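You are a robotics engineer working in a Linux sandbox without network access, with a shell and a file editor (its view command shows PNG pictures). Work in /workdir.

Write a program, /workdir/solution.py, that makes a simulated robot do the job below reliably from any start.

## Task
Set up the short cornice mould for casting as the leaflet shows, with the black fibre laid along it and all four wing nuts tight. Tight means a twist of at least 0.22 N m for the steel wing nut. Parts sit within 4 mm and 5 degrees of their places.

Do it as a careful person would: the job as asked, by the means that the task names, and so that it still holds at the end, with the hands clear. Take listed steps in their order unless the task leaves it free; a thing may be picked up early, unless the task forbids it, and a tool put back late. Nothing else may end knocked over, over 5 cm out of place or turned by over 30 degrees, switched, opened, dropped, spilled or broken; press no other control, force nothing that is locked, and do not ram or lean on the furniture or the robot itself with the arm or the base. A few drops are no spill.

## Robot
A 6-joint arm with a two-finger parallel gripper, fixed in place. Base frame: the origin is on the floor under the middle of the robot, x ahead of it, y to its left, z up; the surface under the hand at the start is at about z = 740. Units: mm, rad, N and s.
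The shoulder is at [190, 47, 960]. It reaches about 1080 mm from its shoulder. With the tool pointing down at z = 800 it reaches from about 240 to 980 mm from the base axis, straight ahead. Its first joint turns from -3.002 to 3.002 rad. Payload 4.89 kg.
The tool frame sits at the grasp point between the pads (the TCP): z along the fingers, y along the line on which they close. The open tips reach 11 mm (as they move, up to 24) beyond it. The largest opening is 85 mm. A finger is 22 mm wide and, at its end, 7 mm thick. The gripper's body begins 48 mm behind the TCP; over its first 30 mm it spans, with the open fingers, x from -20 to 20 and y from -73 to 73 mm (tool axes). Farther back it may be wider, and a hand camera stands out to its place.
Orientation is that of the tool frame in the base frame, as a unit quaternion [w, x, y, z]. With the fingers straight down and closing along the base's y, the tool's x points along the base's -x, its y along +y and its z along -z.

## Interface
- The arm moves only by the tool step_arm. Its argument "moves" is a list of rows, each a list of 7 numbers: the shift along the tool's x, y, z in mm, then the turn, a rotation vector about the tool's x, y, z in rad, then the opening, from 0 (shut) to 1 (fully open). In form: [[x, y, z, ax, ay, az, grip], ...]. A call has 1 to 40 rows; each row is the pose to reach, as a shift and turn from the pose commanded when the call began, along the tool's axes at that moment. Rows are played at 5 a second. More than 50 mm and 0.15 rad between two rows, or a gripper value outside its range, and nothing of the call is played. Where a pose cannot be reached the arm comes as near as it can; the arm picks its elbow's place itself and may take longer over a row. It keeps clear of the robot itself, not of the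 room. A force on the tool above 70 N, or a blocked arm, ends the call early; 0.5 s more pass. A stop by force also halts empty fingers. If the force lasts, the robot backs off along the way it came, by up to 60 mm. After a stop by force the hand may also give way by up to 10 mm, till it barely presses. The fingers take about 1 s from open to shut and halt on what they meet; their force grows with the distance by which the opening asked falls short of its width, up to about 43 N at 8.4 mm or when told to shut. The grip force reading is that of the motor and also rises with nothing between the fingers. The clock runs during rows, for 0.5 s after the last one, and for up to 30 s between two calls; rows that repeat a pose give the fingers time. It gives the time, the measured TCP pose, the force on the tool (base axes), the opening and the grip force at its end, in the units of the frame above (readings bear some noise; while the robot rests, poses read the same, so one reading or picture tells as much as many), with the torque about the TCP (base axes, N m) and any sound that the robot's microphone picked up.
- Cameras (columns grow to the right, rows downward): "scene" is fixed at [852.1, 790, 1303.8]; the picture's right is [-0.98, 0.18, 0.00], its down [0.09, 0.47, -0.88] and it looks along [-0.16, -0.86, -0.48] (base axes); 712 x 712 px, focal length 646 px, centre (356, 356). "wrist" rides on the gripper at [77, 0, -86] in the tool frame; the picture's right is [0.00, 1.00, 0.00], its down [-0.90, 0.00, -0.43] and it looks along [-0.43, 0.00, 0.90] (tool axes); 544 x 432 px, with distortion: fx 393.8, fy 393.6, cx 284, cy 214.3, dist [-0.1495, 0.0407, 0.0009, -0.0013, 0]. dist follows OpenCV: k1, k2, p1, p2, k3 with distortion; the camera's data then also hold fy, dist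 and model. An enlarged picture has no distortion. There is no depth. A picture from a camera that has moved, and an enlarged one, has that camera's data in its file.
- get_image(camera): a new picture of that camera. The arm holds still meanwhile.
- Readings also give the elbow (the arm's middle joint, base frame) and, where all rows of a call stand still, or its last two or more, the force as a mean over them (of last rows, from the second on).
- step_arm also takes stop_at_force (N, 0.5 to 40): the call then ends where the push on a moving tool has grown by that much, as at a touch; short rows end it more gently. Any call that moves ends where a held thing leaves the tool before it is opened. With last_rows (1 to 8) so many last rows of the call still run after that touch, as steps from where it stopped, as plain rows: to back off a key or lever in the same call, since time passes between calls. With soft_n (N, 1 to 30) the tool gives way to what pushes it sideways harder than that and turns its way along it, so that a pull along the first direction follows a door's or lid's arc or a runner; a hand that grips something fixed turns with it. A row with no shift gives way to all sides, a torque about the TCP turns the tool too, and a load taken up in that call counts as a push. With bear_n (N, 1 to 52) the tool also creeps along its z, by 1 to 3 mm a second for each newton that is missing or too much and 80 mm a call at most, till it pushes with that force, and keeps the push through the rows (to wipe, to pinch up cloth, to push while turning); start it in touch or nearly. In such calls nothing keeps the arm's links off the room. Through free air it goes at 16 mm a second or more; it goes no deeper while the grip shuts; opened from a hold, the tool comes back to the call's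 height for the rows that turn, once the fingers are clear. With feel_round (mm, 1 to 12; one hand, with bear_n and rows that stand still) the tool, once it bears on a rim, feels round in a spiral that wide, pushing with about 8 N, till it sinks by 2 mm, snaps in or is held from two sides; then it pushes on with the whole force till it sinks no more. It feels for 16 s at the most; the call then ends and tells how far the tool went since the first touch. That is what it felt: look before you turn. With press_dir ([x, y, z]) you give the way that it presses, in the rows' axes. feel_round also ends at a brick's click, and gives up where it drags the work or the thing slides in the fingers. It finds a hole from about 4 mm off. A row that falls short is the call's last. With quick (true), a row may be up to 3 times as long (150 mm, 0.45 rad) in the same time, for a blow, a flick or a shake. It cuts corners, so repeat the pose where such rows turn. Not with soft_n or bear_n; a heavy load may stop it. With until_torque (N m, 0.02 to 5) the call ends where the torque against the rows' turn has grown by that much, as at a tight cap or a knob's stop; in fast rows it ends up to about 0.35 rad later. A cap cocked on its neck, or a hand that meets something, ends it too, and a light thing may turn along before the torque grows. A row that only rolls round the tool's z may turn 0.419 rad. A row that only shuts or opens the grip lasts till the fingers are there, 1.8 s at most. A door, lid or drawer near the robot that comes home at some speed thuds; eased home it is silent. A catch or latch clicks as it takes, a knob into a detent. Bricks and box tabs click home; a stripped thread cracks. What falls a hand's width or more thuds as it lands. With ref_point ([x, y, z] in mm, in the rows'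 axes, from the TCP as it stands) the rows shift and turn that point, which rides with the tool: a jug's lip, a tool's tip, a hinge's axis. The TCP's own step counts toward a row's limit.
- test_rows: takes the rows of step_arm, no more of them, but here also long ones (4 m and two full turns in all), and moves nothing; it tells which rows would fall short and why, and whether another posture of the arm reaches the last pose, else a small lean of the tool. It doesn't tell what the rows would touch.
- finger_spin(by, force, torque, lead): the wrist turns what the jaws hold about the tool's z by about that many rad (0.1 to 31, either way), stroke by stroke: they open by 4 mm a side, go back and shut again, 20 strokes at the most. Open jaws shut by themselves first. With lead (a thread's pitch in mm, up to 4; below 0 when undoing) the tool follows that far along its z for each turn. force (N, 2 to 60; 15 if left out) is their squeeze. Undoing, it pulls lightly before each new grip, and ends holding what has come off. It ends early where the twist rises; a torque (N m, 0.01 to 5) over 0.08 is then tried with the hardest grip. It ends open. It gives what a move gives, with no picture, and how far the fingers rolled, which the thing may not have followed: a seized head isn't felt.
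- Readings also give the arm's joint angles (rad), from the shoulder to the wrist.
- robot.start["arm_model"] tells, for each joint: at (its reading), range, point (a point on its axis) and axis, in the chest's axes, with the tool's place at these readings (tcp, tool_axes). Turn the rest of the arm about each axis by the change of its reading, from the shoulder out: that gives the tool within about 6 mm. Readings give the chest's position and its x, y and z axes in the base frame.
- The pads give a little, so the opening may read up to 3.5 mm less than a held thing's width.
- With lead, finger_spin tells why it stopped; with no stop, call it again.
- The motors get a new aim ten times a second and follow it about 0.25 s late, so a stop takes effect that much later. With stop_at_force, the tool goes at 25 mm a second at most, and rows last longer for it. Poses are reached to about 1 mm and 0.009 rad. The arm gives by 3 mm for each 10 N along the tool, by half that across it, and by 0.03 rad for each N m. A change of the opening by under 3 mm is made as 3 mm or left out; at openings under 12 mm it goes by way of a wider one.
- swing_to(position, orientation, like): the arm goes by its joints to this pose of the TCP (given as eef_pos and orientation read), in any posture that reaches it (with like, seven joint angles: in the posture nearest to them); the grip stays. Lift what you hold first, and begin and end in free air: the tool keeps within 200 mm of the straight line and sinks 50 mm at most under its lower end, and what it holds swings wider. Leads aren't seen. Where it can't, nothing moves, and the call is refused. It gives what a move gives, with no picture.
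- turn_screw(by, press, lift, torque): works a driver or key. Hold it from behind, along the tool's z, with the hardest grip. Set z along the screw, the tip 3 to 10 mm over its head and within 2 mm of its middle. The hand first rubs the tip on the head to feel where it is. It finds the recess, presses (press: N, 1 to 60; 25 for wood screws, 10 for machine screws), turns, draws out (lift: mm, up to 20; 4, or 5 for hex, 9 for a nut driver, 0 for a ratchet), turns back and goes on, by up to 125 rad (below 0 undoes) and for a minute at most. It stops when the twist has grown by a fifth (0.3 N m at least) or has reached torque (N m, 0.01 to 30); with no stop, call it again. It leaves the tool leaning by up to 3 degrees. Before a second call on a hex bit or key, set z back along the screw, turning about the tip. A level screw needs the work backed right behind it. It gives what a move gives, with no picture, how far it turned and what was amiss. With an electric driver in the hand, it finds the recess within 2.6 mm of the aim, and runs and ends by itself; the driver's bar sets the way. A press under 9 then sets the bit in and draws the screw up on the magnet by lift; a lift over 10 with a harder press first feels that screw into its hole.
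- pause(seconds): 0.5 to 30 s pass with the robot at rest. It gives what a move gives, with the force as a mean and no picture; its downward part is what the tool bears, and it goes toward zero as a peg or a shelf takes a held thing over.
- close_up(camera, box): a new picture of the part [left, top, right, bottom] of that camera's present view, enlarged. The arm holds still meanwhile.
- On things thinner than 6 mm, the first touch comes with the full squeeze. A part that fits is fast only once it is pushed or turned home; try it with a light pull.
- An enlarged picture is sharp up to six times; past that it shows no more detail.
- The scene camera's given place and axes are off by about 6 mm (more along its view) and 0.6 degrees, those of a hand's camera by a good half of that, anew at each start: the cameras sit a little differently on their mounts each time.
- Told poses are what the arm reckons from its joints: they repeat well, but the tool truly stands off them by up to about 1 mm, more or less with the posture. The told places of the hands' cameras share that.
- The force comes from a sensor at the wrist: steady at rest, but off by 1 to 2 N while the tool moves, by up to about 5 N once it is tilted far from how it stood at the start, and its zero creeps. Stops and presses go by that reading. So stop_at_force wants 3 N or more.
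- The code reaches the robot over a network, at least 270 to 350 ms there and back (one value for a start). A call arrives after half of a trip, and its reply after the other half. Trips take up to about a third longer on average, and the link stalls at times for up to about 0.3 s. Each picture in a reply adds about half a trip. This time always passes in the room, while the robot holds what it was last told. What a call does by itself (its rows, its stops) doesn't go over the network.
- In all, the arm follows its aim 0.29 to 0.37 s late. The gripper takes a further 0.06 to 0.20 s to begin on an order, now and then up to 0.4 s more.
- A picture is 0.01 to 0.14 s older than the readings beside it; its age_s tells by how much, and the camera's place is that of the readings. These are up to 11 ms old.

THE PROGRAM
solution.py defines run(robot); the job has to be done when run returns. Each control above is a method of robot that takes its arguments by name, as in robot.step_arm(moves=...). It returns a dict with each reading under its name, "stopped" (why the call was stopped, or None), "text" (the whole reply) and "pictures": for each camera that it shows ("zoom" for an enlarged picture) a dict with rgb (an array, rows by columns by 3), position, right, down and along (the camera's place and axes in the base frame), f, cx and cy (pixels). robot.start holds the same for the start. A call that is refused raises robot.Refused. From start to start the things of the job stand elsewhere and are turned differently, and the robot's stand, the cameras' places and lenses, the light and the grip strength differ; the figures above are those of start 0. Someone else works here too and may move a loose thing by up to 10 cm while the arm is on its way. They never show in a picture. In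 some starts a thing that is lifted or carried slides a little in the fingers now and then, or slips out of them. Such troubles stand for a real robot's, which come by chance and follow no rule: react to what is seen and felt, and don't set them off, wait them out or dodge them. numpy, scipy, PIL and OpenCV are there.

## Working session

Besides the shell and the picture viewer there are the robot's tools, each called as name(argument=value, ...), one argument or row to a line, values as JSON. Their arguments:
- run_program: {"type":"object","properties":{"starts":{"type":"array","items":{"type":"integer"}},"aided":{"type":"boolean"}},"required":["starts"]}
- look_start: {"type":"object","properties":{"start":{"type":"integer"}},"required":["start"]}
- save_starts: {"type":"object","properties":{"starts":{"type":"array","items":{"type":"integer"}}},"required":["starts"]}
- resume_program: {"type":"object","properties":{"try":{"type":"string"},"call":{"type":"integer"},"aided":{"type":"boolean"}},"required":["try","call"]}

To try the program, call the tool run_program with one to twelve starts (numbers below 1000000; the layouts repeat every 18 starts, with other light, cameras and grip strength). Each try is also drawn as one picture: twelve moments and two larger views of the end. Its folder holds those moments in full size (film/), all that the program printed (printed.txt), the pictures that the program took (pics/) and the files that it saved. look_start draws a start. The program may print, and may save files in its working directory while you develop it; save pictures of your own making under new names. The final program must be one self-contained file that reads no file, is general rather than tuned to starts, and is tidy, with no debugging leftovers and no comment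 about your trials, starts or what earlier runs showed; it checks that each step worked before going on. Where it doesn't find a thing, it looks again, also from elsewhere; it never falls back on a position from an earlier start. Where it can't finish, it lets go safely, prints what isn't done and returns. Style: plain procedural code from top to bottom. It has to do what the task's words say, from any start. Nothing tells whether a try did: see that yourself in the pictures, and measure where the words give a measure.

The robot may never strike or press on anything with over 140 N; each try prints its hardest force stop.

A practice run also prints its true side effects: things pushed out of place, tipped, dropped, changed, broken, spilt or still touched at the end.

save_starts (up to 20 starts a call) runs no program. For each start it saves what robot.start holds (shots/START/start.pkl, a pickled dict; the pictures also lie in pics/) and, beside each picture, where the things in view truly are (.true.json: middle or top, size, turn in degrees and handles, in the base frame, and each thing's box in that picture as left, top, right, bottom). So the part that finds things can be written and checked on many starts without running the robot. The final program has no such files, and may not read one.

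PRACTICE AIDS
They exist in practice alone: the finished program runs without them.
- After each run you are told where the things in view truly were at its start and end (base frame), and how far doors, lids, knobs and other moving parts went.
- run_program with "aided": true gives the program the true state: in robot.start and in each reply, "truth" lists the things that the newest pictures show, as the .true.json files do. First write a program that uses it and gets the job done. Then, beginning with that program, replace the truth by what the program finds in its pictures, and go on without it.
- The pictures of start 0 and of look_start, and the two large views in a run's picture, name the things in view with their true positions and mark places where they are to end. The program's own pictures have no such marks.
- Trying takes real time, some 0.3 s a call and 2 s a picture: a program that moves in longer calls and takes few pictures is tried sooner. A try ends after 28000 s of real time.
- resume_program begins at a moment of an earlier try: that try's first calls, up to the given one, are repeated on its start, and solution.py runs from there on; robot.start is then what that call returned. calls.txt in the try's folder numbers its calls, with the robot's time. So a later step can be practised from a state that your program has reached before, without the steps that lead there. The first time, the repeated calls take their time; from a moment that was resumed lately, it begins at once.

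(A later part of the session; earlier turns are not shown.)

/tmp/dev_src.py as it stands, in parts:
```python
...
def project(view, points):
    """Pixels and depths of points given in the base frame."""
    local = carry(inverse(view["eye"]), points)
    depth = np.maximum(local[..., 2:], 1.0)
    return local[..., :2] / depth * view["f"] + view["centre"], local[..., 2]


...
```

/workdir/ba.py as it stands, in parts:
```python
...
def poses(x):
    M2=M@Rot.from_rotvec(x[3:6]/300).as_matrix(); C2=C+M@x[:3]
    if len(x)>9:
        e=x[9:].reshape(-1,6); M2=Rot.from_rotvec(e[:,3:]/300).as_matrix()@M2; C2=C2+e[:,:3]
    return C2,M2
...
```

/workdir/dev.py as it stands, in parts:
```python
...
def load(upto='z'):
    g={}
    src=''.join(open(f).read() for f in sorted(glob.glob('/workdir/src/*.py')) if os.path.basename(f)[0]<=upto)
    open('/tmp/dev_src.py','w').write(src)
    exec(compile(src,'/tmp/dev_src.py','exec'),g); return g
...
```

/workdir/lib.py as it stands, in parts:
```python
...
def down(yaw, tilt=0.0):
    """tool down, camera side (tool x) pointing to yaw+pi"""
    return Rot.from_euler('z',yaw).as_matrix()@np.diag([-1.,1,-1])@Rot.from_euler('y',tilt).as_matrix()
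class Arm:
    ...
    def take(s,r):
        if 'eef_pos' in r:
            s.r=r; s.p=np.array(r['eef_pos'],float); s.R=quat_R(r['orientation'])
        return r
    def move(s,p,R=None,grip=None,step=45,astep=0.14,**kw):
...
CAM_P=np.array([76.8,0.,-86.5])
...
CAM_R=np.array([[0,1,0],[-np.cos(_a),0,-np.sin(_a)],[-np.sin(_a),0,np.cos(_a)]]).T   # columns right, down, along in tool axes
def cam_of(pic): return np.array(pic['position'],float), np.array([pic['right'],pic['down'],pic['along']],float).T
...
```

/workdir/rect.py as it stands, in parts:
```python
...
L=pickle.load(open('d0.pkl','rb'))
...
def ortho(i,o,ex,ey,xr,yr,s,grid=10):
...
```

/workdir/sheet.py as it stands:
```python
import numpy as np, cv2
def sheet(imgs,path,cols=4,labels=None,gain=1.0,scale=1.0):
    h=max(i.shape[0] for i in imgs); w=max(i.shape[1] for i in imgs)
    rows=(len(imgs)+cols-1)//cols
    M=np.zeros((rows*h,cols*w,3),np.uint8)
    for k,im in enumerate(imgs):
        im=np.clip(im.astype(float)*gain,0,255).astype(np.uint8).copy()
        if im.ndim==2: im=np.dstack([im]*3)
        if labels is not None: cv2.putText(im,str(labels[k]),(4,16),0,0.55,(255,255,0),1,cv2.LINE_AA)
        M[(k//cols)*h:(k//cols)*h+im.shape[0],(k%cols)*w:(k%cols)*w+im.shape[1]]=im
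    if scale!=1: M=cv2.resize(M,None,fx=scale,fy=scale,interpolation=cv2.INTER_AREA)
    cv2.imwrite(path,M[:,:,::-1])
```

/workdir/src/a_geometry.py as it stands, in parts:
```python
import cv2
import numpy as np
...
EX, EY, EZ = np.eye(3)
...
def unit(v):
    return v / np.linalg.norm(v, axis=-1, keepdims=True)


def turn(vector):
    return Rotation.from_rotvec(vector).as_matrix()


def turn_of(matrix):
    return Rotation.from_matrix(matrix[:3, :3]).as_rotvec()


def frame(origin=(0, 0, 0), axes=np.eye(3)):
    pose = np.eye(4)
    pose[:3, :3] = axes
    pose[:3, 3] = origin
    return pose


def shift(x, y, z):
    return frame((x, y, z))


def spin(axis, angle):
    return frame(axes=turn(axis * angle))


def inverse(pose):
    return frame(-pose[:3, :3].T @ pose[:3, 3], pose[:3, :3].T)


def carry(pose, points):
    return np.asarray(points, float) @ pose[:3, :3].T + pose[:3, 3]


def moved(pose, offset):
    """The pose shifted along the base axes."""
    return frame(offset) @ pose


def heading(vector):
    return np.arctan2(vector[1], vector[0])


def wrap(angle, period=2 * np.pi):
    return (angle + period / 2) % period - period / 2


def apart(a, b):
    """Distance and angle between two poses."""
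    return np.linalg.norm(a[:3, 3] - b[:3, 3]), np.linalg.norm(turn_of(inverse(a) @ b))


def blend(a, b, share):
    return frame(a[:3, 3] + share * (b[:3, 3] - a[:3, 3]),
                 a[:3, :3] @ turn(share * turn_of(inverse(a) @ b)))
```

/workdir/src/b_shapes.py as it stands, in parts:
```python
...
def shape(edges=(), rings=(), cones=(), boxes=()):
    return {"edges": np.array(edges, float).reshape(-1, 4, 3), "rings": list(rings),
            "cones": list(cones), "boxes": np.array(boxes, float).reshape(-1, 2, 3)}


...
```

```bash
cd /workdir && head -13 runs/006_start0/printed.txt; python3 - <<'E'
import rect,pickle,numpy as np
from rect import *
G=pickle.load(open('runs/006_start0/log.pkl','rb'))
rect.L[:]=G
ims=[]
for i,l in enumerate(G):
    ax=l['R'][:,1] if i<4 else l['R'][:,0]
    if i<4: 
        pass
    v=l['p']-l['pic']['position']; 
    ax=l['R'][:,0] if abs(l['R'][:,0]@v)<abs(l['R'][:,1]@v) else l['R'][:,1]
    l['pic']['rgb']=np.clip(l['pic']['rgb']*1.8,0,255).astype(np.uint8)
    ims.append(ortho(i,l['p'],ax,Z,(-110,110),(-40,170),2.8,20))
sheet(ims,'v/a.png',cols=3,labels=[l['w'] for l in G])
E
```

```text
move [ 750  250 1050] err [-0.3  0.5  0.1] [-0.002 -0.002  0.   ] None t 4.8 real 1.92 []
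[0.3 0.  0.  0.  0.  0. ] | [-0.3  0.   0.   0.   0.   0. ] | [-0.3  0.   0.   0.   0.   0. ] [0.1, -0.4, 0.2]
[0.6 0.  0.  0.  0.  0. ] | [-0.6  0.   0.   0.   0.   0. ] | [-0.6  0.   0.   0.   0.   0. ] [0.1, -0.3, 0.2]
[0.9 0.  0.  0.  0.  0. ] | [ 0.1  0.2 -0.1  0.   0.   0. ] | [ 0.1  0.2 -0.1  0.   0.   0. ] [0.3, 0.0, 0.3]
[1.2 0.  0.  0.  0.  0. ] | [-0.2  0.2 -0.1  0.   0.   0. ] | [-0.2  0.2 -0.1  0.   0.   0. ] [0.3, -0.3, 0.3]
[0.9 0.  0.  0.  0.  0. ] | [ 0.1  0.2 -0.1  0.   0.   0. ] | [ 0.1  0.2 -0.1  0.   0.   0. ] [0.3, -0.1, 0.4]
[0.6 0.  0.  0.  0.  0. ] | [ 0.4  0.2 -0.1  0.   0.   0. ] | [ 0.4  0.2 -0.1  0.   0.   0. ] [0.2, -0.3, 0.4]
[0.3 0.  0.  0.  0.  0. ] | [-0.1 -0.3  0.   0.   0.   0. ] | [-0.1 -0.3 -0.1  0.   0.   0. ] [0.1, -0.2, 0.3]
[-0.  0.  0.  0.  0.  0.] | [ 0.2 -0.3 -0.1  0.   0.   0. ] | [ 0.2 -0.3  0.   0.   0.   0. ] [0.1, -0.2, 0.2]
[5. 0. 0. 0. 0. 0.] | [-0.5 -0.3  0.2  0.   0.   0. ] | [-0.5 -0.4  0.2  0.   0.   0. ] [-0.1, 0.0, 0.1]
[0. 0. 0. 0. 0. 0.] | [ 0.2 -0.1 -0.1  0.   0.   0. ] | [ 0.2  0.  -0.2  0.   0.   0. ] [-0.2, 0.2, 0.1]
[0.  0.3 0.  0.  0.  0. ] | [ 0.2 -0.3 -0.1  0.   0.   0. ] | [ 0.2 -0.4 -0.1  0.   0.   0. ] [-0.1, -0.1, 0.1]
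[0.  0.6 0.  0.  0.  0. ] | [ 0.2 -0.7 -0.1  0.   0.   0. ] | [ 0.2 -0.6 -0.1  0.   0.   0. ] [-0.3, 0.0, 0.0]
```

View /workdir/v/a.png

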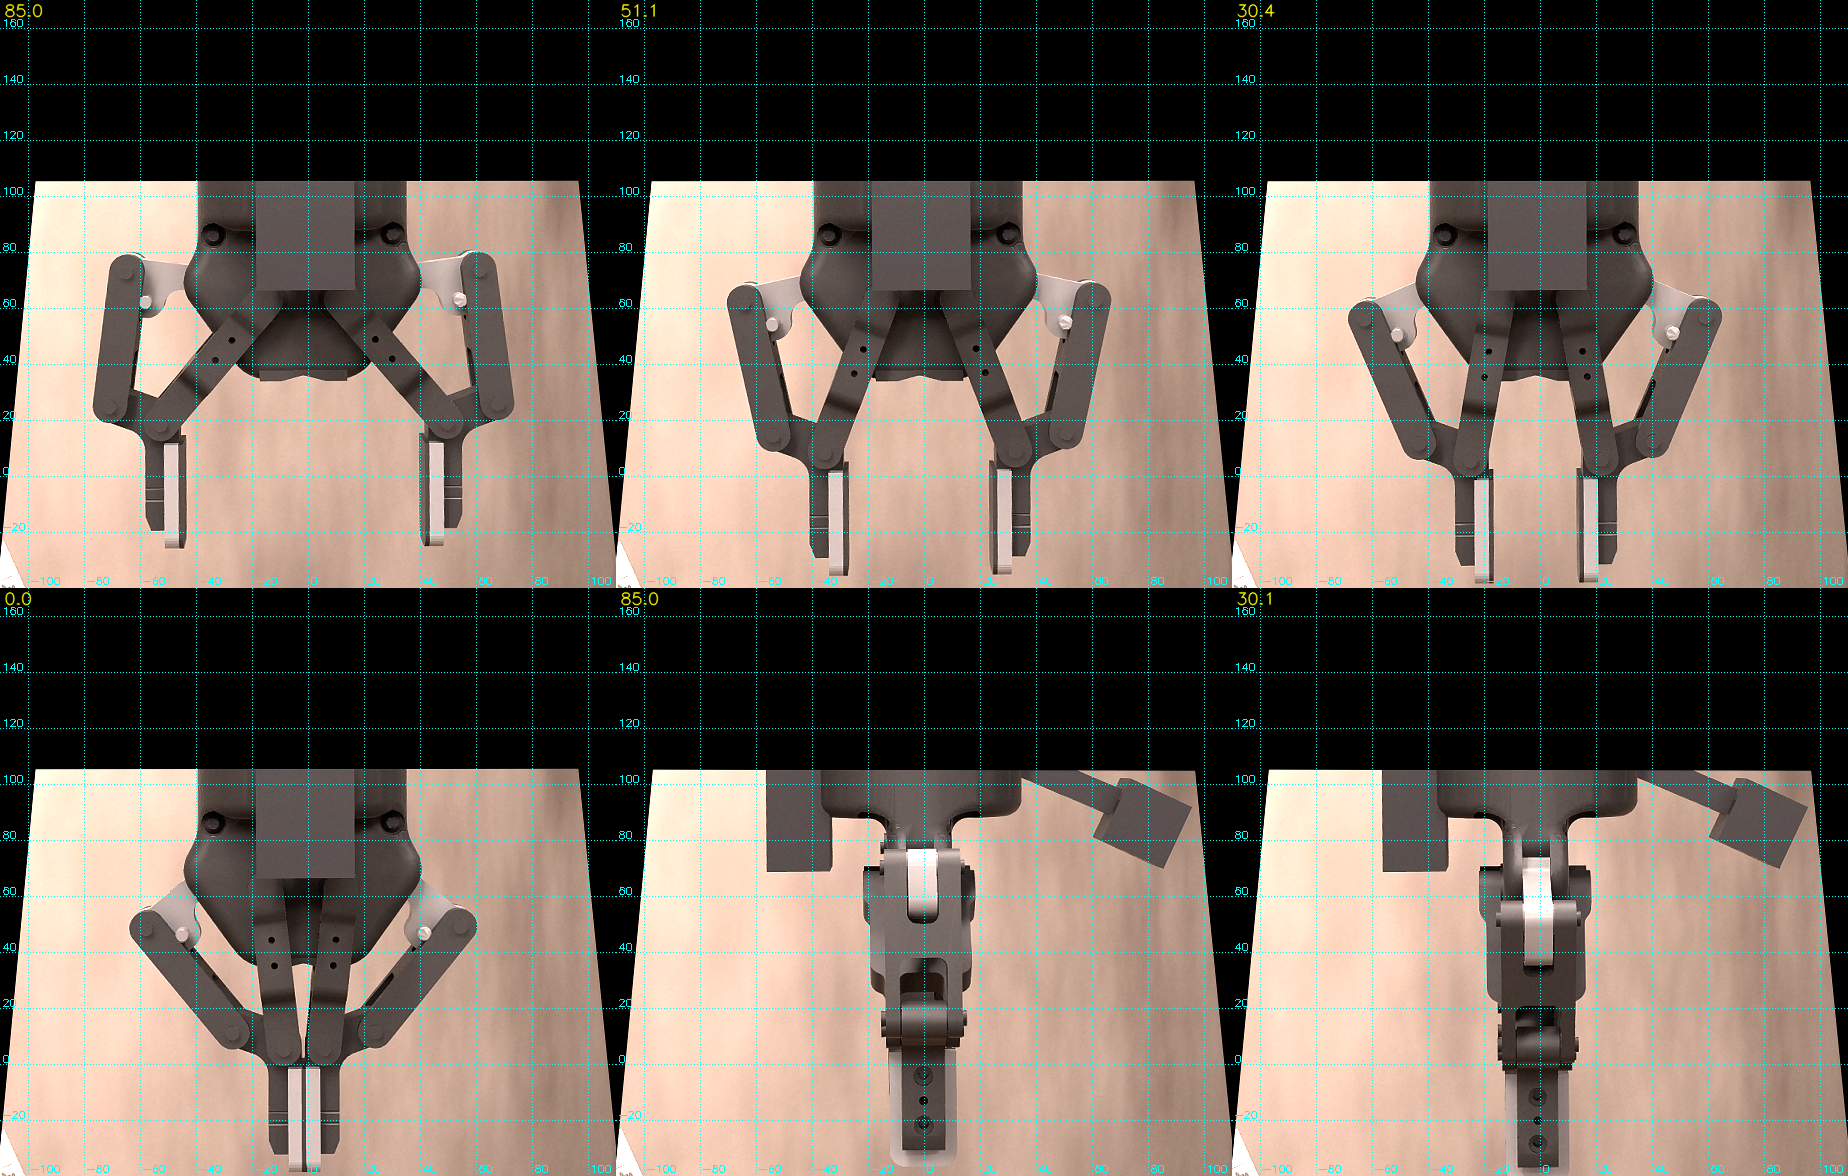

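```bash
cd /workdir
cat > solution.py <<'E'
import sys; sys.path.insert(0,'/workdir')
from lib import *
def run(robot):
    A=Arm(robot)
    A.move([650,-150,1000],down(np.radians(20)))
    A.take(robot.pause(seconds=1))
    def pose():
        pic=robot.close_up(camera='wrist',box=[0,0,100,80])['pictures']['zoom']
        c,M=cam_of(pic); R=Rot.from_matrix(M).as_matrix()@CAM_R.T
        return c-R@CAM_P,R
    p0,R0=pose(); cmd=np.zeros(6); q0=np.array(A.r['joint angles'])
    print(p0,A.p,Rot.from_matrix(R0.T@A.R).as_rotvec())
    out=[]
    def st(d):
        nonlocal cmd
        cmd=cmd+d
        A.take(robot.step_arm(moves=[list(map(float,d))+[1]]*3))
        p,R=pose()
        b=np.r_[R0.T@(p-p0),Rot.from_matrix(R0.T@R).as_rotvec()*1000]
        c=cmd*[1,1,1,1000,1000,1000]
        k=np.argmax(abs(d))
        print(k,round(c[k],1),'|',np.round(b,1),np.round((np.array(A.r['joint angles'])-q0)[[0,1,3,4,5,6]]*1000).astype(int))
    np.set_printoptions(suppress=True,linewidth=200)
    for ax,s in ((5,.002),(4,.002),(1,.3),(0,.3)):
        for d in [s]*10+[-s]*10:
            v=np.zeros(6);v[ax]=d;st(v)
E
```

```text
(no output)
```

run_program(
  starts=[0],
)

```text
start 0: the program ran to its end; ended at 171 s after 163 calls; force stops 0; side effects: none; picture: runs/007_start0/film.png
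truly, at the start (base frame, mm): green side rule middle [578.0, -10.0, 767.0], turned 46.0 degrees; red end stop middle [740.0, 8.0, 764.0], turned -44.0 degrees; pine lath middle [534.0, -322.0, 750.0], turned -48.0 degrees; blue bridge middle [937.0, -19.0, 755.0], turned -145.0 degrees; green side rule middle [612.0, -62.0, 767.0], turned -136.0 degrees; red end stop middle [773.0, 132.0, 764.0], turned 50.0 degrees; pine lath middle [474.0, -331.0, 750.0], turned -42.0 degrees; blue bridge middle [987.0, 34.0, 755.0], turned -132.0 degrees; fibre wad middle [862.0, 157.0, 749.0], turned 118.0 degrees; fibre wad middle [972.0, 219.0, 749.0], turned 163.0 degrees; fibre wad middle [1112.0, -5.0, 749.0], turned 122.0 degrees; brass pin middle [549.0, -464.0, 763.0], turned 54.0 degrees; brass pin middle [681.0, -515.0, 763.0], turned -123.0 degrees; brass pin middle [422.0, -153.0, 763.0], turned -71.0 degrees; brass pin middle [746.0, -354.0, 763.0], turned 59.0 degrees; steel wing nut middle [359.0, -333.0, 748.0], turned 60.0 degrees
truly, at the end (base frame, mm): green side rule middle [578.0, -10.0, 767.0], turned 46.0 degrees; red end stop middle [740.0, 8.0, 764.0], turned -44.0 degrees; pine lath middle [534.0, -322.0, 750.0], turned -48.0 degrees; blue bridge middle [937.0, -19.0, 755.0], turned -145.0 degrees; green side rule middle [612.0, -62.0, 767.0], turned -136.0 degrees; red end stop middle [773.0, 132.0, 764.0], turned 50.0 degrees; pine lath middle [474.0, -331.0, 750.0], turned -42.0 degrees; blue bridge middle [987.0, 34.0, 755.0], turned -132.0 degrees; fibre wad middle [862.0, 157.0, 749.0], turned 118.0 degrees; fibre wad middle [972.0, 219.0, 749.0], turned 163.0 degrees; fibre wad middle [1112.0, -5.0, 749.0], turned 122.0 degrees; brass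 pin middle [549.0, -464.0, 763.0], turned 54.0 degrees; brass pin middle [681.0, -515.0, 763.0], turned -123.0 degrees; brass pin middle [422.0, -153.0, 763.0], turned -71.0 degrees; brass pin middle [746.0, -354.0, 763.0], turned 59.0 degrees; steel wing nut middle [359.0, -333.0, 748.0], turned 60.0 degrees
0 | [-0.4  0.3  0.1 -0.  -0.  -0.4] [2 0 0 0 0 2]
4 2.0 | [-0.4  0.3  0.1 -0.  -0.  -0.4] [2 0 0 0 0 2]
4 0.0 | [-0.4  0.3  0.1 -0.  -0.  -0.4] [2 0 0 0 0 2]
1 0.3 | [-0.4  0.3  0.1 -0.  -0.  -0.4] [2 0 0 0 0 2]
1 0.6 | [-1.1  1.3  0.3 -0.6 -0.3 -0.5] [4 0 2 0 0 4]
1 0.9 | [-1.   1.3  0.3 -0.6 -0.2 -0.5] [4 0 2 0 0 4]
1 1.2 | [-1.1  1.3  0.3 -0.6 -0.3 -0.5] [4 0 2 0 0 4]
1 1.5 | [-1.1  1.3  0.3 -0.6 -0.3 -0.5] [4 0 2 0 0 4]
1 1.8 | [-0.6  2.6  0.  -0.1  0.  -0.3] [ 4 -3  4  0  0  4]
1 2.1 | [-0.7  2.5  0.  -0.1  0.1 -0.3] [ 4 -3  4  0  0  4]
1 2.4 | [-0.7  2.5  0.  -0.  -0.  -0.3] [ 4 -3  4  0  0  4]
1 2.7 | [-0.7  2.5  0.  -0.1  0.  -0.3] [ 4 -3  4  0  0  4]
1 3.0 | [-1.   3.3  0.1 -0.3 -0.2 -0.8] [ 5 -3  4  0  0  5]
1 2.7 | [-1.   3.4  0.2 -0.4 -0.1 -0.8] [ 5 -3  4  0  0  5]
1 2.4 | [-0.8  2.6  0.2 -0.  -0.1 -0.1] [ 4 -3  4  0  0  4]
1 2.1 | [-0.9  2.6  0.2 -0.  -0.2 -0.1] [ 4 -3  4  0  0  4]
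1 1.8 | [-0.9  2.6  0.1 -0.  -0.1 -0.1] [ 4 -3  4  0  0  4]
1 1.5 | [-0.9  2.6  0.1 -0.  -0.2 -0.1] [ 4 -3  4  0  0  4]
1 1.2 | [ 0.   1.8  0.3 -0.3  0.  -0.5] [ 2 -3  4  0  0  2]
1 0.9 | [-1.   1.5  0.   0.1  0.  -0.4] [4 0 0 0 0 4]
1 0.6 | [-1.   1.5  0.   0.1  0.1 -0.4] [4 0 0 0 0 4]
1 0.3 | [-0.5  0.3 -0.2 -0.  -0.1 -0.6] [ 2  0  0 -2  0  2]
1 -0.0 | [-0.6  0.4 -0.2 -0.  -0.2 -0.6] [ 2  0  0 -2  0  2]
0 0.3 | [-0.5  0.3 -0.2 -0.  -0.1 -0.6] [ 2  0  0 -2  0  2]
0 0.6 | [-0.6  0.4 -0.2 -0.  -0.2 -0.6] [ 2  0  0 -2  0  2]
0 0.9 | [ 0.4  0.9 -0.  -0.  -0.  -0.3] [ 2 -3  4  0  0  0]
0 1.2 | [ 0.3  0.9 -0.  -0.  -0.  -0.3] [ 2 -3  4  0  0  0]
0 1.5 | [ 0.7 -0.2 -0.   0.  -0.  -0.3] [ 0 -1  4  0  0 -2]
0 1.8 | [ 0.7 -0.1 -0.   0.1 -0.1 -0.3] [ 0 -1  4  0  0 -2]
0 2.1 | [ 1.7  0.5 -0.  -0.1 -0.3 -0.5] [-2 -5  7  0  0 -2]
0 2.4 | [ 1.7  0.5 -0.  -0.1 -0.3 -0.5] [-2 -5  7  0  0 -2]
0 2.7 | [ 1.7  0.5 -0.  -0.1 -0.3 -0.5] [-2 -5  7  0  0 -2]
0 3.0 | [ 1.7  0.5 -0.  -0.1 -0.3 -0.5] [-2 -5  7  0  0 -2]
0 2.7 | [ 1.7  0.5 -0.  -0.1 -0.3 -0.5] [-2 -5  7  0  0 -2]
0 2.4 | [ 1.7  0.6 -0.  -0.1 -0.3 -0.5] [-2 -5  7  0  0 -2]
0 2.1 | [ 1.7  0.5 -0.  -0.1 -0.3 -0.5] [-2 -5  7  0  0 -2]
0 1.8 | [ 1.7  0.6 -0.  -0.1 -0.3 -0.5] [-2 -5  7  0  0 -2]
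0 1.5 | [ 1.   0.  -0.  -0.6 -0.  -0.7] [ 0 -1  4  0  0  0]
0 1.2 | [ 1.   0.  -0.  -0.6 -0.  -0.7] [ 0 -1  4  0  0  0]
0 0.9 | [ 1.   0.  -0.  -0.6 -0.  -0.7] [ 0 -1  4  0  0  0]
0 0.6 | [-0.4  0.4  0.8 -0.1 -0.5 -0.5] [2 0 2 1 0 2]
0 0.3 | [-0.5  0.4  0.8 -0.1 -0.5 -0.5] [2 0 2 1 0 2]
0 -0.0 | [-0.5  0.4  0.8 -0.2 -0.5 -0.5] [2 0 2 1 0 2]
```

```bash
cd /workdir && head -62 runs/007_start0/printed.txt
```

```text
move [ 650 -150 1000] err [-0.4 -0.3  0.4] [0.002  0.0003 0.0006] None t 3.7 real 1.64 []
[ 649.46494272 -150.50994042 1000.61241267] [ 649.6 -150.3 1000.4] [-0.00074094 -0.00019091  0.00240271]
5 2.0 | [-0.   0.1  0.  -0.   0.  -0. ] [0 0 2 0 0 0]
5 4.0 | [ 0. -0.  0. -0.  0.  0.] [0 0 0 0 0 0]
5 6.0 | [-0.8  1.   0.1 -0.3 -0.2  8.6] [ 2  0  2  0  0 11]
5 8.0 | [-0.8  1.   0.1 -0.3 -0.2  8.6] [ 2  0  2  0  0 11]
5 10.0 | [-0.8  1.   0.1 -0.3 -0.1  8.6] [ 2  0  2  0  0 11]
5 12.0 | [-0.8  1.   0.1 -0.3 -0.2  8.6] [ 2  0  2  0  0 11]
5 14.0 | [-0.6  0.9  0.2 -0.1 -0.1 17.3] [ 2  0  2  0  0 19]
5 16.0 | [-0.6  0.9  0.2 -0.1 -0.1 17.3] [ 2  0  2  0  0 19]
5 18.0 | [-0.6  0.9  0.2 -0.1 -0.1 17.3] [ 2  0  2  0  0 19]
5 20.0 | [-0.6  0.9  0.2 -0.1 -0.1 17.3] [ 2  0  2  0  0 19]
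5 18.0 | [-0.6  0.9  0.2 -0.2 -0.1 17.3] [ 2  0  2  0  0 19]
5 16.0 | [-0.6  0.9  0.2 -0.1 -0.1 17.3] [ 2  0  2  0  0 19]
5 14.0 | [-0.6  0.9  0.2 -0.1 -0.1 17.3] [ 2  0  2  0  0 19]
5 12.0 | [-0.6  0.9  0.2 -0.1 -0.1 17.3] [ 2  0  2  0  0 19]
5 10.0 | [-0.7  0.9  0.3 -0.2  0.   8.7] [ 2  0  2  0  0 11]
5 8.0 | [-0.7  0.9  0.3 -0.2  0.   8.7] [ 2  0  2  0  0 11]
5 6.0 | [-0.7  0.9  0.3 -0.2  0.   8.7] [ 2  0  2  0  0 11]
5 4.0 | [-0.8  0.9  0.3 -0.2  0.   8.7] [ 2  0  2  0  0 11]
5 2.0 | [-0.8  0.9  0.3 -0.2  0.   8.7] [ 2  0  2  0  0 11]
5 0.0 | [-0.6  0.9  0.1 -0.2 -0.1 -0.5] [2 0 2 0 0 2]
4 2.0 | [-0.6  0.9  0.1 -0.2 -0.1 -0.5] [2 0 2 0 0 2]
4 4.0 | [-0.6  0.9  0.1 -0.2 -0.1 -0.5] [2 0 2 0 0 2]
4 6.0 | [-0.6  0.9  0.1 -0.2 -0.1 -0.5] [2 0 2 0 0 2]
4 8.0 | [-0.8  0.9  0.1  2.9 11.9 -0.4] [  7   4  -7 -11  11   7]
4 10.0 | [-0.8  0.9  0.1  2.9 11.9 -0.4] [  7   4  -7 -11  11   7]
4 12.0 | [-0.8  0.9  0.1  2.9 11.9 -0.4] [  7   4  -7 -11  11   7]
4 14.0 | [-0.8  0.9  0.1  2.9 11.9 -0.4] [  7   4  -7 -11  11   7]
4 16.0 | [-0.8  0.9  0.1  2.9 11.9 -0.4] [  7   4  -7 -11  11   7]
4 18.0 | [-0.8  0.9  0.1  2.9 11.9 -0.4] [  7   4  -7 -11  11   7]
4 20.0 | [-0.4  0.1  0.1 -1.6 19.3 -0.5] [  7   9 -14 -21  14   7]
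4 18.0 | [-0.4  0.1  0.1 -1.6 19.3 -0.5] [  7   9 -14 -21  14   7]
4 16.0 | [-0.4  0.   0.1 -1.5 19.3 -0.5] [  7   9 -14 -21  14   7]
4 14.0 | [-0.3  0.2 -0.   3.  11.7 -0.7] [  5   4  -7 -11  11   5]
4 12.0 | [-0.3  0.2  0.   2.9 11.8 -0.6] [  5   4  -7 -11  11   5]
4 10.0 | [-0.3  0.2 -0.   2.9 11.8 -0.7] [  5   4  -7 -11  11   5]
4 8.0 | [-0.3  0.2  0.   2.9 11.8 -0.6] [  5   4  -7 -11  11   5]
4 6.0 | [-0.3  0.2 -0.   2.9 11.7 -0.5] [  5   4  -7 -11  11   5]
4 4.0 | [-0.4  0.3  0.1 -0.  -0.  -0.4] [2 0 0 0 0 2]
4 2.0 | [-0.4  0.3  0.1 -0.  -0.  -0.4] [2 0 0 0 0 2]
4 0.0 | [-0.4  0.3  0.1 -0.  -0.  -0.4] [2 0 0 0 0 2]
1 0.3 | [-0.4  0.3  0.1 -0.  -0.  -0.4] [2 0 0 0 0 2]
1 0.6 | [-1.1  1.3  0.3 -0.6 -0.3 -0.5] [4 0 2 0 0 4]
1 0.9 | [-1.   1.3  0.3 -0.6 -0.2 -0.5] [4 0 2 0 0 4]
1 1.2 | [-1.1  1.3  0.3 -0.6 -0.3 -0.5] [4 0 2 0 0 4]
1 1.5 | [-1.1  1.3  0.3 -0.6 -0.3 -0.5] [4 0 2 0 0 4]
1 1.8 | [-0.6  2.6  0.  -0.1  0.  -0.3] [ 4 -3  4  0  0  4]
1 2.1 | [-0.7  2.5  0.  -0.1  0.1 -0.3] [ 4 -3  4  0  0  4]
1 2.4 | [-0.7  2.5  0.  -0.  -0.  -0.3] [ 4 -3  4  0  0  4]
1 2.7 | [-0.7  2.5  0.  -0.1  0.  -0.3] [ 4 -3  4  0  0  4]
1 3.0 | [-1.   3.3  0.1 -0.3 -0.2 -0.8] [ 5 -3  4  0  0  5]
1 2.7 | [-1.   3.4  0.2 -0.4 -0.1 -0.8] [ 5 -3  4  0  0  5]
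1 2.4 | [-0.8  2.6  0.2 -0.  -0.1 -0.1] [ 4 -3  4  0  0  4]
1 2.1 | [-0.9  2.6  0.2 -0.  -0.2 -0.1] [ 4 -3  4  0  0  4]
1 1.8 | [-0.9  2.6  0.1 -0.  -0.1 -0.1] [ 4 -3  4  0  0  4]
1 1.5 | [-0.9  2.6  0.1 -0.  -0.2 -0.1] [ 4 -3  4  0  0  4]
1 1.2 | [ 0.   1.8  0.3 -0.3  0.  -0.5] [ 2 -3  4  0  0  2]
1 0.9 | [-1.   1.5  0.   0.1  0.  -0.4] [4 0 0 0 0 4]
1 0.6 | [-1.   1.5  0.   0.1  0.1 -0.4] [4 0 0 0 0 4]
1 0.3 | [-0.5  0.3 -0.2 -0.  -0.1 -0.6] [ 2  0  0 -2  0  2]
1 -0.0 | [-0.6  0.4 -0.2 -0.  -0.2 -0.6] [ 2  0  0 -2  0  2]
```

```bash
cd /workdir
python3 - <<'E'
import pickle,numpy as np
np.set_printoptions(suppress=True,precision=4,linewidth=200)
for i in (0,1,2,3,5,13,18,36):
    d=pickle.load(open(f'shots/{i}/start.pkl','rb')); m=d['arm_model']; p=d['pictures']['wrist']
    R=np.array(d['chest axes']).T@np.array(m['tool_axes']).T
    print(R.T@(p['position']-d['eef_pos']),R.T@p['right'],R.T@p['along'])
E
cat > src/d_arm.py <<'E'

# ---------------------------------------------------------------- the arm

JOINTS = [0, 1, 3, 4, 5, 6]
DOWN = frame(axes=np.diag([-1.0, 1.0, -1.0]))


def connect(robot):
    """The program's record of the robot and of what it has seen."""
    start, model = robot.start, robot.start["arm_model"]
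    chest = frame(start["chest position"], np.array(start["chest axes"]).T)
    home = chest @ frame(model["tcp"], Rotation.from_matrix(np.array(model["tool_axes"]).T).as_matrix())
    cell = SimpleNamespace(
        robot=robot, home=home, aim=home, opening=start["grip_width"],
        zero=np.array(model["at"])[JOINTS], limits=np.array(model["range"])[JOINTS],
        pivots=carry(chest, np.array(model["point"])[JOINTS]),
        axes=unit(np.array(model["axis"])[JOINTS] @ chest[:3, :3].T),
        lens=start["pictures"]["wrist"], correction=np.eye(4), held=None, things=[])
    cell.mount = inverse(home) @ camera_frame(cell.lens)
    note(cell, start)
    return cell


def note(cell, reply):
    w, x, y, z = reply["orientation"]
    cell.tool = frame(reply["eef_pos"], Rotation.from_quat([x, y, z, w]).as_matrix())
    cell.joints = np.array(reply["joint angles"])[JOINTS]
    cell.width = reply["grip_width"]
    cell.force = np.array(reply.get("mean force", reply["force"]), float)
    cell.moment = np.array(reply["moment"], float)
    cell.stopped = reply["stopped"]
    return reply


def forward(cell, joints):
    """The tool's pose, and the joints' points and axes, at these joint angles."""
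    pose, pivots, axes = np.eye(4), [], []
    for pivot, axis, change in zip(cell.pivots, cell.axes, joints - cell.zero):
        pivots.append(pose[:3, :3] @ pivot + pose[:3, 3])
        axes.append(pose[:3, :3] @ axis)
        rotation = cv2.Rodrigues(axis * change)[0]
        pose = pose @ frame(pivot - rotation @ pivot, rotation)
    return pose @ cell.home, np.array(pivots), np.array(axes)


def solve(cell, goal):
    """Joint angles for a tool pose with the elbow up; None if it is out of reach."""
    base = cell.pivots[0]
    wrist = goal[:3, 3] - 240 * goal[:3, 2] - base
    if np.hypot(*wrist[:2]) < 300:
        return None
    first = heading(wrist) - np.arcsin(134 / np.hypot(*wrist[:2]))
    joints = np.array([first, 0.4, 1.5, 1.9, np.pi / 2, wrap(first - heading(goal[:3, 1]) + np.pi / 2)])
    for _ in range(25):
        pose, pivots, axes = forward(cell, joints)
        miss = np.r_[goal[:3, 3] - pose[:3, 3], 200 * cv2.Rodrigues(goal[:3, :3] @ pose[:3, :3].T)[0][:, 0]]
        if np.linalg.norm(miss) < 0.5:
            joints[5] = wrap(joints[5])
            inside = (joints > cell.limits[:, 0] + (0.1, 0.1, 0.2, 0.1, 0.1, 0.08)) & (joints < cell.limits[:, 1] - 0.08)
            return joints if inside.all() and 0.35 < joints[4] < np.pi - 0.35 else None
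        slopes = np.c_[np.cross(axes, pose[:3, 3] - pivots), 200 * axes]
        step = np.linalg.solve(slopes @ slopes.T + 25 * np.eye(6), slopes @ miss)
        joints = joints + step / max(1, abs(step).max() / 0.6)
        joints[2] = max(joints[2], 0.1)
    return None


def play(cell, poses, opening=None, **options):
    """Play tool poses as rows; returns whether all of them were run."""
    if opening is not None:
        cell.opening = float(np.clip(opening, 0, 85))
    for first in range(0, len(poses), 40):
        part = poses[first:first + 40]
        steps = [inverse(cell.aim) @ pose for pose in part]
        rows = [np.r_[step[:3, 3], turn_of(step), cell.opening / 85].tolist() for step in steps]
        note(cell, cell.robot.step_arm(moves=rows, **options))
        if cell.stopped or "bear_n" in options or "soft_n" in options:
            cell.aim = cell.tool
            return not cell.stopped
        cell.aim = part[-1]
    return True


def line(start, goal, step=40.0, angle=0.12):
    distance, turned = apart(start, goal)
    count = int(max(1, np.ceil(distance / step), np.ceil(turned / angle)))
    return [blend(start, goal, k / count) for k in range(1, count + 1)]


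def go(cell, goal, opening=None, step=40.0, **options):
    return play(cell, line(cell.aim, goal, step) + [goal], opening, **options)


def jaws(cell, opening):
    play(cell, [cell.aim] * 3, opening)


def trim(cell, goal):
    """In free air, bring the measured pose as near to the goal as the arm's steps allow."""
    for _ in range(3):
        offset = goal[:3, 3] - cell.tool[:3, 3]
        twist = turn_of(goal @ inverse(cell.tool))
        offset, twist = np.round(offset * 0.85), np.round(twist / ANGLE_STEP * 0.8) * ANGLE_STEP
        if not offset.any() and not twist.any():
            break
        play(cell, [frame(cell.aim[:3, 3] + offset, turn(twist) @ cell.aim[:3, :3])] * 3)
    cell.aim = frame(cell.tool[:3, 3] + np.clip(cell.aim[:3, 3] - cell.tool[:3, 3], -0.5, 0.5),
                     turn(np.clip(turn_of(cell.aim @ inverse(cell.tool)), -0.004, 0.004)) @ cell.tool[:3, :3])


ANGLE_STEP = np.radians(0.5)


def tip(opening):
    """How far the finger tips reach beyond the TCP."""
    return np.sqrt(57.5 ** 2 - (opening / 2 - 5.5) ** 2) - 33


def hand_boxes(opening):
    half, end = opening / 2, tip(opening)
    boxes = [box(20, 43, (-48, -100)), box(38, 38, (-100, -190)), box((-56, -30), 18, (-82, -125)),
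             box((60, 98), 16, (-83, -117)), box((30, 70), 8, (-100, -130))]
    for side in SIDES:
        boxes += [box(11, (side * half, side * (half + 7.5)), (end, end - 38)),
                  box(8, (side * half, side * (half + 14)), (end - 6, end - 38)),
                  box(15, (side * half, side * (half + 31)), (end - 38, end - 58)),
                  box(20, (side * 10, side * max(half + 31, 64)), (end - 58, -92))]
    return np.array(boxes)


# ---------------------------------------------------------------- pictures

def camera_frame(picture):
    axes = np.array([picture["right"], picture["down"], picture["along"]]).T
    return frame(picture["position"], Rotation.from_matrix(axes).as_matrix())


def as_view(picture, eye):
    rgb = np.ascontiguousarray(picture["rgb"])
    return {"rgb": rgb, "soft": cv2.GaussianBlur(rgb.astype(np.float32), (0, 0), 0.8), "eye": eye,
            "f": picture["f"], "centre": np.array([picture["cx"], picture["cy"]]) - 0.5, "blockers": []}


def raw_pixels(cell, tool, points):
    """Where points lie in the hand camera's plain picture."""
    local = carry(inverse(tool @ cell.mount @ cell.correction), points)
    flat = local[:, :2] / np.maximum(local[:, 2:], 1)
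    square = np.minimum(np.sum(flat ** 2, 1, keepdims=True), 1.5)
    k1, k2 = cell.lens["dist"][:2]
    return flat * (1 + k1 * square + k2 * square ** 2) * cell.lens["f"] + (cell.lens["cx"], cell.lens["cy"])


def look(cell, points=None, margin=8.0):
    """An undistorted picture of the hand camera, enlarged to these points if any are given."""
    size = np.array(cell.lens["rgb"].shape[1::-1], float)
    low, high = np.zeros(2), size
    if points is not None:
        points = np.atleast_2d(points)
        pixels = np.clip(raw_pixels(cell, cell.tool, points), 0, size)
        distance = np.linalg.norm(points.mean(0) - (cell.tool @ cell.mount)[:3, 3])
        span = np.ptp(pixels, axis=0) + 2 * margin * cell.lens["f"] / distance
        span = size * np.clip((span / size).max(), 1 / 6, 1)
        low = np.clip((pixels.min(0) + pixels.max(0) - span) / 2, 0, size - span)
        high = low + span
    reply = cell.robot.close_up(camera="wrist", box=[int(round(v)) for v in (*low, *high)])
    picture = reply["pictures"]["zoom"]
    told = camera_frame(picture)
    cell.tool = told @ inverse(cell.mount)
    view = as_view(picture, told @ cell.correction)
    view["tool"] = cell.tool
    view["blockers"] = [(cell.tool, hand_boxes(cell.width)[5:], 1.5)]
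    return view

E
sed -i 's/^import cv2$/from types import SimpleNamespace\n\nimport cv2/' src/a_geometry.py
cat > mk.sh <<'E'
#!/bin/bash
# mk.sh upto extra.py : build solution.py from src parts (letters <= upto) plus a dev script
cd /workdir; : > solution.py
for f in src/*.py; do b=$(basename $f); [[ "${b:0:1}" > "$1" ]] || cat $f >> solution.py; done
shift; for f in "$@"; do cat $f >> solution.py; done
python3 -m py_compile solution.py
E
chmod +x mk.sh
cat > x_common.py <<'E'

import pickle
np.set_printoptions(suppress=True,precision=2,linewidth=200)
BED=frame([735.66,-169.44,758],turn(EZ*np.radians(45.1+180)))
CORR=frame([1.06,0.22,-4.36],turn(np.array([0,0.48,0.33])/300))
VIEWS=[]
def boot(robot):
    s0=pickle.load(open('/workdir/shots/0/start.pkl','rb'))
    cell=connect(SimpleNamespace(start=s0)); cell.robot=robot; cell.correction=CORR
    note(cell,robot.start); cell.aim=cell.tool; cell.opening=cell.width
    return cell
def say(cell,tag,ref=BED):
    d=inverse(ref)@cell.tool
    print(tag,'pos',d[:3,3],'aim-meas',cell.aim[:3,3]-cell.tool[:3,3],'F',cell.force,'M',cell.moment,'w',cell.width,cell.stopped)
def keep(v):
    VIEWS.append({k:x for k,x in v.items() if k!='soft'}); pickle.dump(VIEWS,open('views.pkl','wb')); return v
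def scene(cell,X,half=40):
    sc=pickle.load(open('/workdir/shots/0/start.pkl','rb'))['pictures']['scene']
    v=as_view(sc,camera_frame(sc)); u=project(v,X)[0]
    p=cell.robot.close_up(camera='scene',box=[int(u[0]-half),int(u[1]-half),int(u[0]+half),int(u[1]+half)])['pictures']['zoom']
    return keep(as_view(p,camera_frame(p)))
E
cat > x1.py <<'E'
def run(robot):
    cell=boot(robot)
    rule=frame([611.8,-62.35,740],turn(EZ*np.radians(44.17)))
    G=shift(0,0,RULE_TOP-24+tip(30))@DOWN     # tool in the rule's frame
    go(cell,moved(frame(rule[:3,3],cell.aim[:3,:3]),[0,0,300]))
    go(cell,moved(rule@G,[0,0,120]),44)
    v=keep(look(cell)); rule,sh,_=fit(SHAPES['rule'],rule,[v],[2,2,.5,0,0,.02],(2,1)); print(rule[:3,3],sh)
    go(cell,moved(rule@G,[0,0,45])); trim(cell,moved(rule@G,[0,0,45]))
    go(cell,rule@G,stop_at_force=8); say(cell,'down',rule)
    jaws(cell,0); say(cell,'shut',rule)
    go(cell,moved(cell.aim,[0,0,90]),step=20); say(cell,'up',rule)
    goal=BED@shift(0,STUD_Y,0)@spin(EZ,np.pi)
    go(cell,moved(goal@G,[0,0,75]))
    v=keep(look(cell)); v2=keep(look(cell,carry(cell.tool@inverse(G),[[-50,15,42],[-50,-15,42],[-75,0,42],[-25,0,42]])))
    p,sh,_=fit(SHAPES['rule'],cell.tool@inverse(G),[v,v2],[3,1,3,.02,.03,.02],(2,1,.5)); G2=inverse(p)@cell.tool
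    print('in hand',(G@inverse(G2))[:3,3],turn_of(G@inverse(G2))*1000,sh); G=G2
    go(cell,moved(goal@G,[0,0,52])); trim(cell,moved(goal@G,[0,0,52]))
    d=inverse(goal)@cell.tool@inverse(G); print('holes',carry(d,[[STUD_X,0,0],[-STUD_X,0,0]]))
    say(cell,'over')
    go(cell,moved(cell.aim,[0,0,-56]),step=2,stop_at_force=6); say(cell,'in')
    d=inverse(goal)@cell.tool@inverse(G); print('holes',carry(d,[[STUD_X,0,0],[-STUD_X,0,0]]))
    print(robot.pause(seconds=1)['text'])
    scene(cell,BED[:3,3],120)
    jaws(cell,42); say(cell,'open')
    go(cell,moved(cell.aim,[0,0,150])); keep(look(cell))
E
./mk.sh d x_common.py x1.py
```

```text
[ 76.4915  -0.2368 -86.6077] [0.0016 1.     0.0001] [-0.4302  0.0006  0.9026]
[ 77.0173   0.1904 -86.5846] [0.0008 1.     0.0006] [-0.4299 -0.0002  0.9029]
[ 76.9964   0.1136 -86.3925] [-0.0001  1.     -0.0013] [-0.4312  0.0011  0.9023]
[ 76.5004  -0.4335 -86.9008] [-0.0022  1.      0.0008] [-0.4305 -0.0016  0.9026]
[ 76.8087   0.0144 -86.6923] [0.0005 1.     0.0004] [-0.4284 -0.0002  0.9036]
[ 77.0211   0.2778 -86.4926] [-0.0004  1.     -0.002 ] [-0.4295  0.0016  0.9031]
[ 77.0348   0.2779 -86.6692] [-0.0011  1.      0.0007] [-0.4309 -0.0011  0.9024]
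[ 76.8829  -0.3539 -86.5154] [-0.0002  1.     -0.0004] [-0.4289  0.0003  0.9034]
```

run_program(
  starts=[0],
)

```text
start 0: the program ran to its end; ended at 34 s after 17 calls; force stops 0; side effects: none; picture: runs/008_start0/film.png
truly, at the start (base frame, mm): green side rule middle [578.0, -10.0, 767.0], turned 46.0 degrees; red end stop middle [740.0, 8.0, 764.0], turned -44.0 degrees; pine lath middle [534.0, -322.0, 750.0], turned -48.0 degrees; blue bridge middle [937.0, -19.0, 755.0], turned -145.0 degrees; green side rule middle [612.0, -62.0, 767.0], turned -136.0 degrees; red end stop middle [773.0, 132.0, 764.0], turned 50.0 degrees; pine lath middle [474.0, -331.0, 750.0], turned -42.0 degrees; blue bridge middle [987.0, 34.0, 755.0], turned -132.0 degrees; fibre wad middle [862.0, 157.0, 749.0], turned 118.0 degrees; fibre wad middle [972.0, 219.0, 749.0], turned 163.0 degrees; fibre wad middle [1112.0, -5.0, 749.0], turned 122.0 degrees; brass pin middle [549.0, -464.0, 763.0], turned 54.0 degrees; brass pin middle [681.0, -515.0, 763.0], turned -123.0 degrees; brass pin middle [422.0, -153.0, 763.0], turned -71.0 degrees; brass pin middle [746.0, -354.0, 763.0], turned 59.0 degrees; steel wing nut middle [359.0, -333.0, 748.0], turned 60.0 degrees
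truly, at the end (base frame, mm): green side rule middle [578.0, -10.0, 767.0], turned 46.0 degrees; red end stop middle [740.0, 8.0, 764.0], turned -44.0 degrees; pine lath middle [534.0, -322.0, 750.0], turned -48.0 degrees; blue bridge middle [937.0, -19.0, 755.0], turned -145.0 degrees; green side rule middle [788.0, -222.0, 785.0], turned -135.0 degrees; red end stop middle [773.0, 132.0, 764.0], turned 50.0 degrees; pine lath middle [474.0, -331.0, 750.0], turned -42.0 degrees; blue bridge middle [987.0, 34.0, 755.0], turned -132.0 degrees; fibre wad middle [862.0, 157.0, 749.0], turned 118.0 degrees; fibre wad middle [972.0, 219.0, 749.0], turned 163.0 degrees; fibre wad middle [1112.0, -5.0, 749.0], turned 122.0 degrees; brass pin middle [549.0, -464.0, 763.0], turned 54.0 degrees; brass pin middle [681.0, -515.0, 763.0], turned -123.0 degrees; brass pin middle [422.0, -153.0, 763.0], turned -71.0 degrees; brass pin middle [746.0, -354.0, 763.0], turned 59.0 degrees; steel wing nut middle [359.0, -333.0, 748.0], turned 60.0 degrees
[611.72 -62.42 740.19] 0.9685534591194969
down pos [-0.28 -0.11 41.71] aim-meas [0.12 0.28 0.  ] F [-0.1  0.1  0.2] M [-0.02  0.01  0.  ] w 44.4 None
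shut pos [-0.21 -0.04 41.81] aim-meas [ 0.12  0.18 -0.1 ] F [-0.32  0.22  0.42] M [ 0.02 -0.02  0.01] w 30.1 None
up pos [ -0.21  -0.04 131.91] aim-meas [ 0.12  0.18 -0.2 ] F [ 0.1  0.1 -2.5] M [-0.03  0.02 -0.01] w 30.1 None
in hand [ 0.71 -0.22 -6.28] [ 2.94 -1.98  2.41] 0.993006993006993
holes [[ 108.05    0.97   51.85]
 [-108.55    0.32   52.56]]
over pos [  0.71  74.03 100.2 ] aim-meas [ 0.5  -0.36 -0.21] F [ 0.  -0.3 -2.5] M [0.05 0.01 0.01] w 30.1 None
in pos [ 0.29 74.6  49.2 ] aim-meas [0. 0. 0.] F [ 0.2 -0.1 -1.7] M [ 0.02  0.   -0.01] w 30.1 stopped in row 29: the force on the tool changed by as much as was asked; the commanded pose now lies on the row's line, as far along as the tool got
holes [[ 108.72    0.31    1.42]
 [-107.88    0.06    0.99]]
time_s: 28.7
eef_pos: [788.4, -222.3, 807.3]
orientation: [0.0, -0.383, 0.924, 0.0]
force: [0.2, 0.2, -2.1]
mean force: [0.1, 0.09, -2.06]
moment: [-0.02, 0.03, 0.01]
grip_width: 30.1
gripper_force: 42.5
joint angles: [-0.473, 0.824, 0.0, 1.279, 2.105, 1.571, -1.26]
elbow: [340.9, -136.0, 1249.0]
chest position: [0.1, -0.1, 959.9]
chest axes: [[1.0, 0.0, -0.0001], [0.0, 1.0, 0.0], [0.0001, 0.0, 1.0]]
open pos [ 0.29 74.6  49.3 ] aim-meas [ 0.   0.  -0.1] F [0.06 0.09 0.08] M [0.   0.02 0.  ] w 42.3 None
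```

```bash
cd /workdir
cat > x2.py <<'E'
def run(robot):
    cell=boot(robot)
    rule=frame([578,-10,740],turn(EZ*np.radians(46+180)))
    G=shift(0,0,RULE_TOP-28+tip(30))@spin(EZ,np.pi)@DOWN     # tool in the rule's frame
    go(cell,moved(rule@G,[0,0,150]),44)
    v=keep(look(cell)); rule,sh,_=fit(SHAPES['rule'],rule,[v],[2,2,.5,0,0,.02],(2,1)); print(rule[:3,3],sh)
    go(cell,moved(rule@G,[0,0,45])); trim(cell,moved(rule@G,[0,0,45]))
    go(cell,rule@G,stop_at_force=8); say(cell,'down',rule)
    jaws(cell,0); say(cell,'shut',rule)
    def inhand(G):
        v=keep(look(cell))
        p,sh,_=fit(SHAPES['rule'],cell.tool@inverse(G),[v],[3,1,3,.02,.03,.02],(2,1,.5)); G2=inverse(p)@cell.tool
        print('in hand',(G@inverse(G2))[:3,3],turn_of(G@inverse(G2))*1000,sh); return G2
    G=inhand(G)
    go(cell,moved(cell.aim,[0,0,10]),step=5); G=inhand(G)
    go(cell,moved(cell.aim,[0,0,80]),step=20); say(cell,'up',rule); G=inhand(G)
    goal=BED@shift(0,-STUD_Y,0)
    go(cell,blend(cell.aim,moved(goal@G,[0,0,75]),0.5)); G=inhand(G)
    go(cell,moved(goal@G,[0,0,75])); G=inhand(G)
    go(cell,moved(goal@G,[0,0,52])); trim(cell,moved(goal@G,[0,0,52]))
    d=inverse(goal)@cell.tool@inverse(G); print('holes',carry(d,[[STUD_X,0,0],[-STUD_X,0,0]]))
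    go(cell,moved(cell.aim,[0,0,-56]),step=2,stop_at_force=6); say(cell,'in')
    d=inverse(goal)@cell.tool@inverse(G); print('holes',carry(d,[[STUD_X,0,0],[-STUD_X,0,0]]))
    jaws(cell,42); say(cell,'open')
    go(cell,moved(cell.aim,[0,0,150])); keep(look(cell))
    # nut
    nut=frame([350.6,-328.3,747.6],turn(EZ*np.radians(60.4)))@spin(EX,np.pi/2)
    G=frame([0,-7.5+1+tip(41),13.5],np.array([EZ,-EX,-EY]).T); print(np.linalg.det(G[:3,:3]))
    print(solve(cell,nut@G))
    go(cell,moved(nut@G,[0,0,150]),52); go(cell,moved(nut@G,[0,0,40])); trim(cell,moved(nut@G,[0,0,40]))
    v=keep(look(cell,nut[:3,3],25)); nut,sh,_=fit(SHAPES['nut'],nut,[v],[2,.3,2,0,.05,0],(2,1,.5)); print(nut[:3,3],sh)
    go(cell,nut@G,stop_at_force=6); say(cell,'down',nut)
    jaws(cell,0); say(cell,'shut',nut)
    def nuthand(G):
        p=cell.tool@inverse(G); v=keep(look(cell,carry(p,[0,0,9]),25))
        p,sh,_=fit(SHAPES['nut'],p,[v],[1,3,3,.2,.1,.1],(3,2,1,.5)); G2=inverse(p)@cell.tool
        print('in hand',(G@inverse(G2))[:3,3],turn_of(G@inverse(G2))*1000,sh); return G2
    go(cell,moved(cell.aim,[0,0,150]),step=20); G=nuthand(G)
    best=None
    for s in (0,np.pi):
        stand=BED@shift(0,-STUD_Y,RULE_TOP+3)@spin(EZ,s)@spin(EX,np.radians(20))
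        T=stand@G
        if (inverse(BED)@T)[1,2]>0: best=T
    print(solve(cell,best),(inverse(BED)@best))
    go(cell,moved(best,[0,0,100])); G=nuthand(G)
    go(cell,moved(best,[0,0,10])); go(cell,moved(best,[0,0,-5]),step=2,stop_at_force=3); say(cell,'set'); G=nuthand(G)
    scene(cell,best[:3,3],150)
    jaws(cell,55); keep(look(cell,best[:3,3],50))
    go(cell,cell.aim@shift(0,0,-40)); go(cell,moved(cell.aim,[0,0,60])); scene(cell,best[:3,3],30)
E
./mk.sh d x_common.py x2.py
```

```text
(no output)
```

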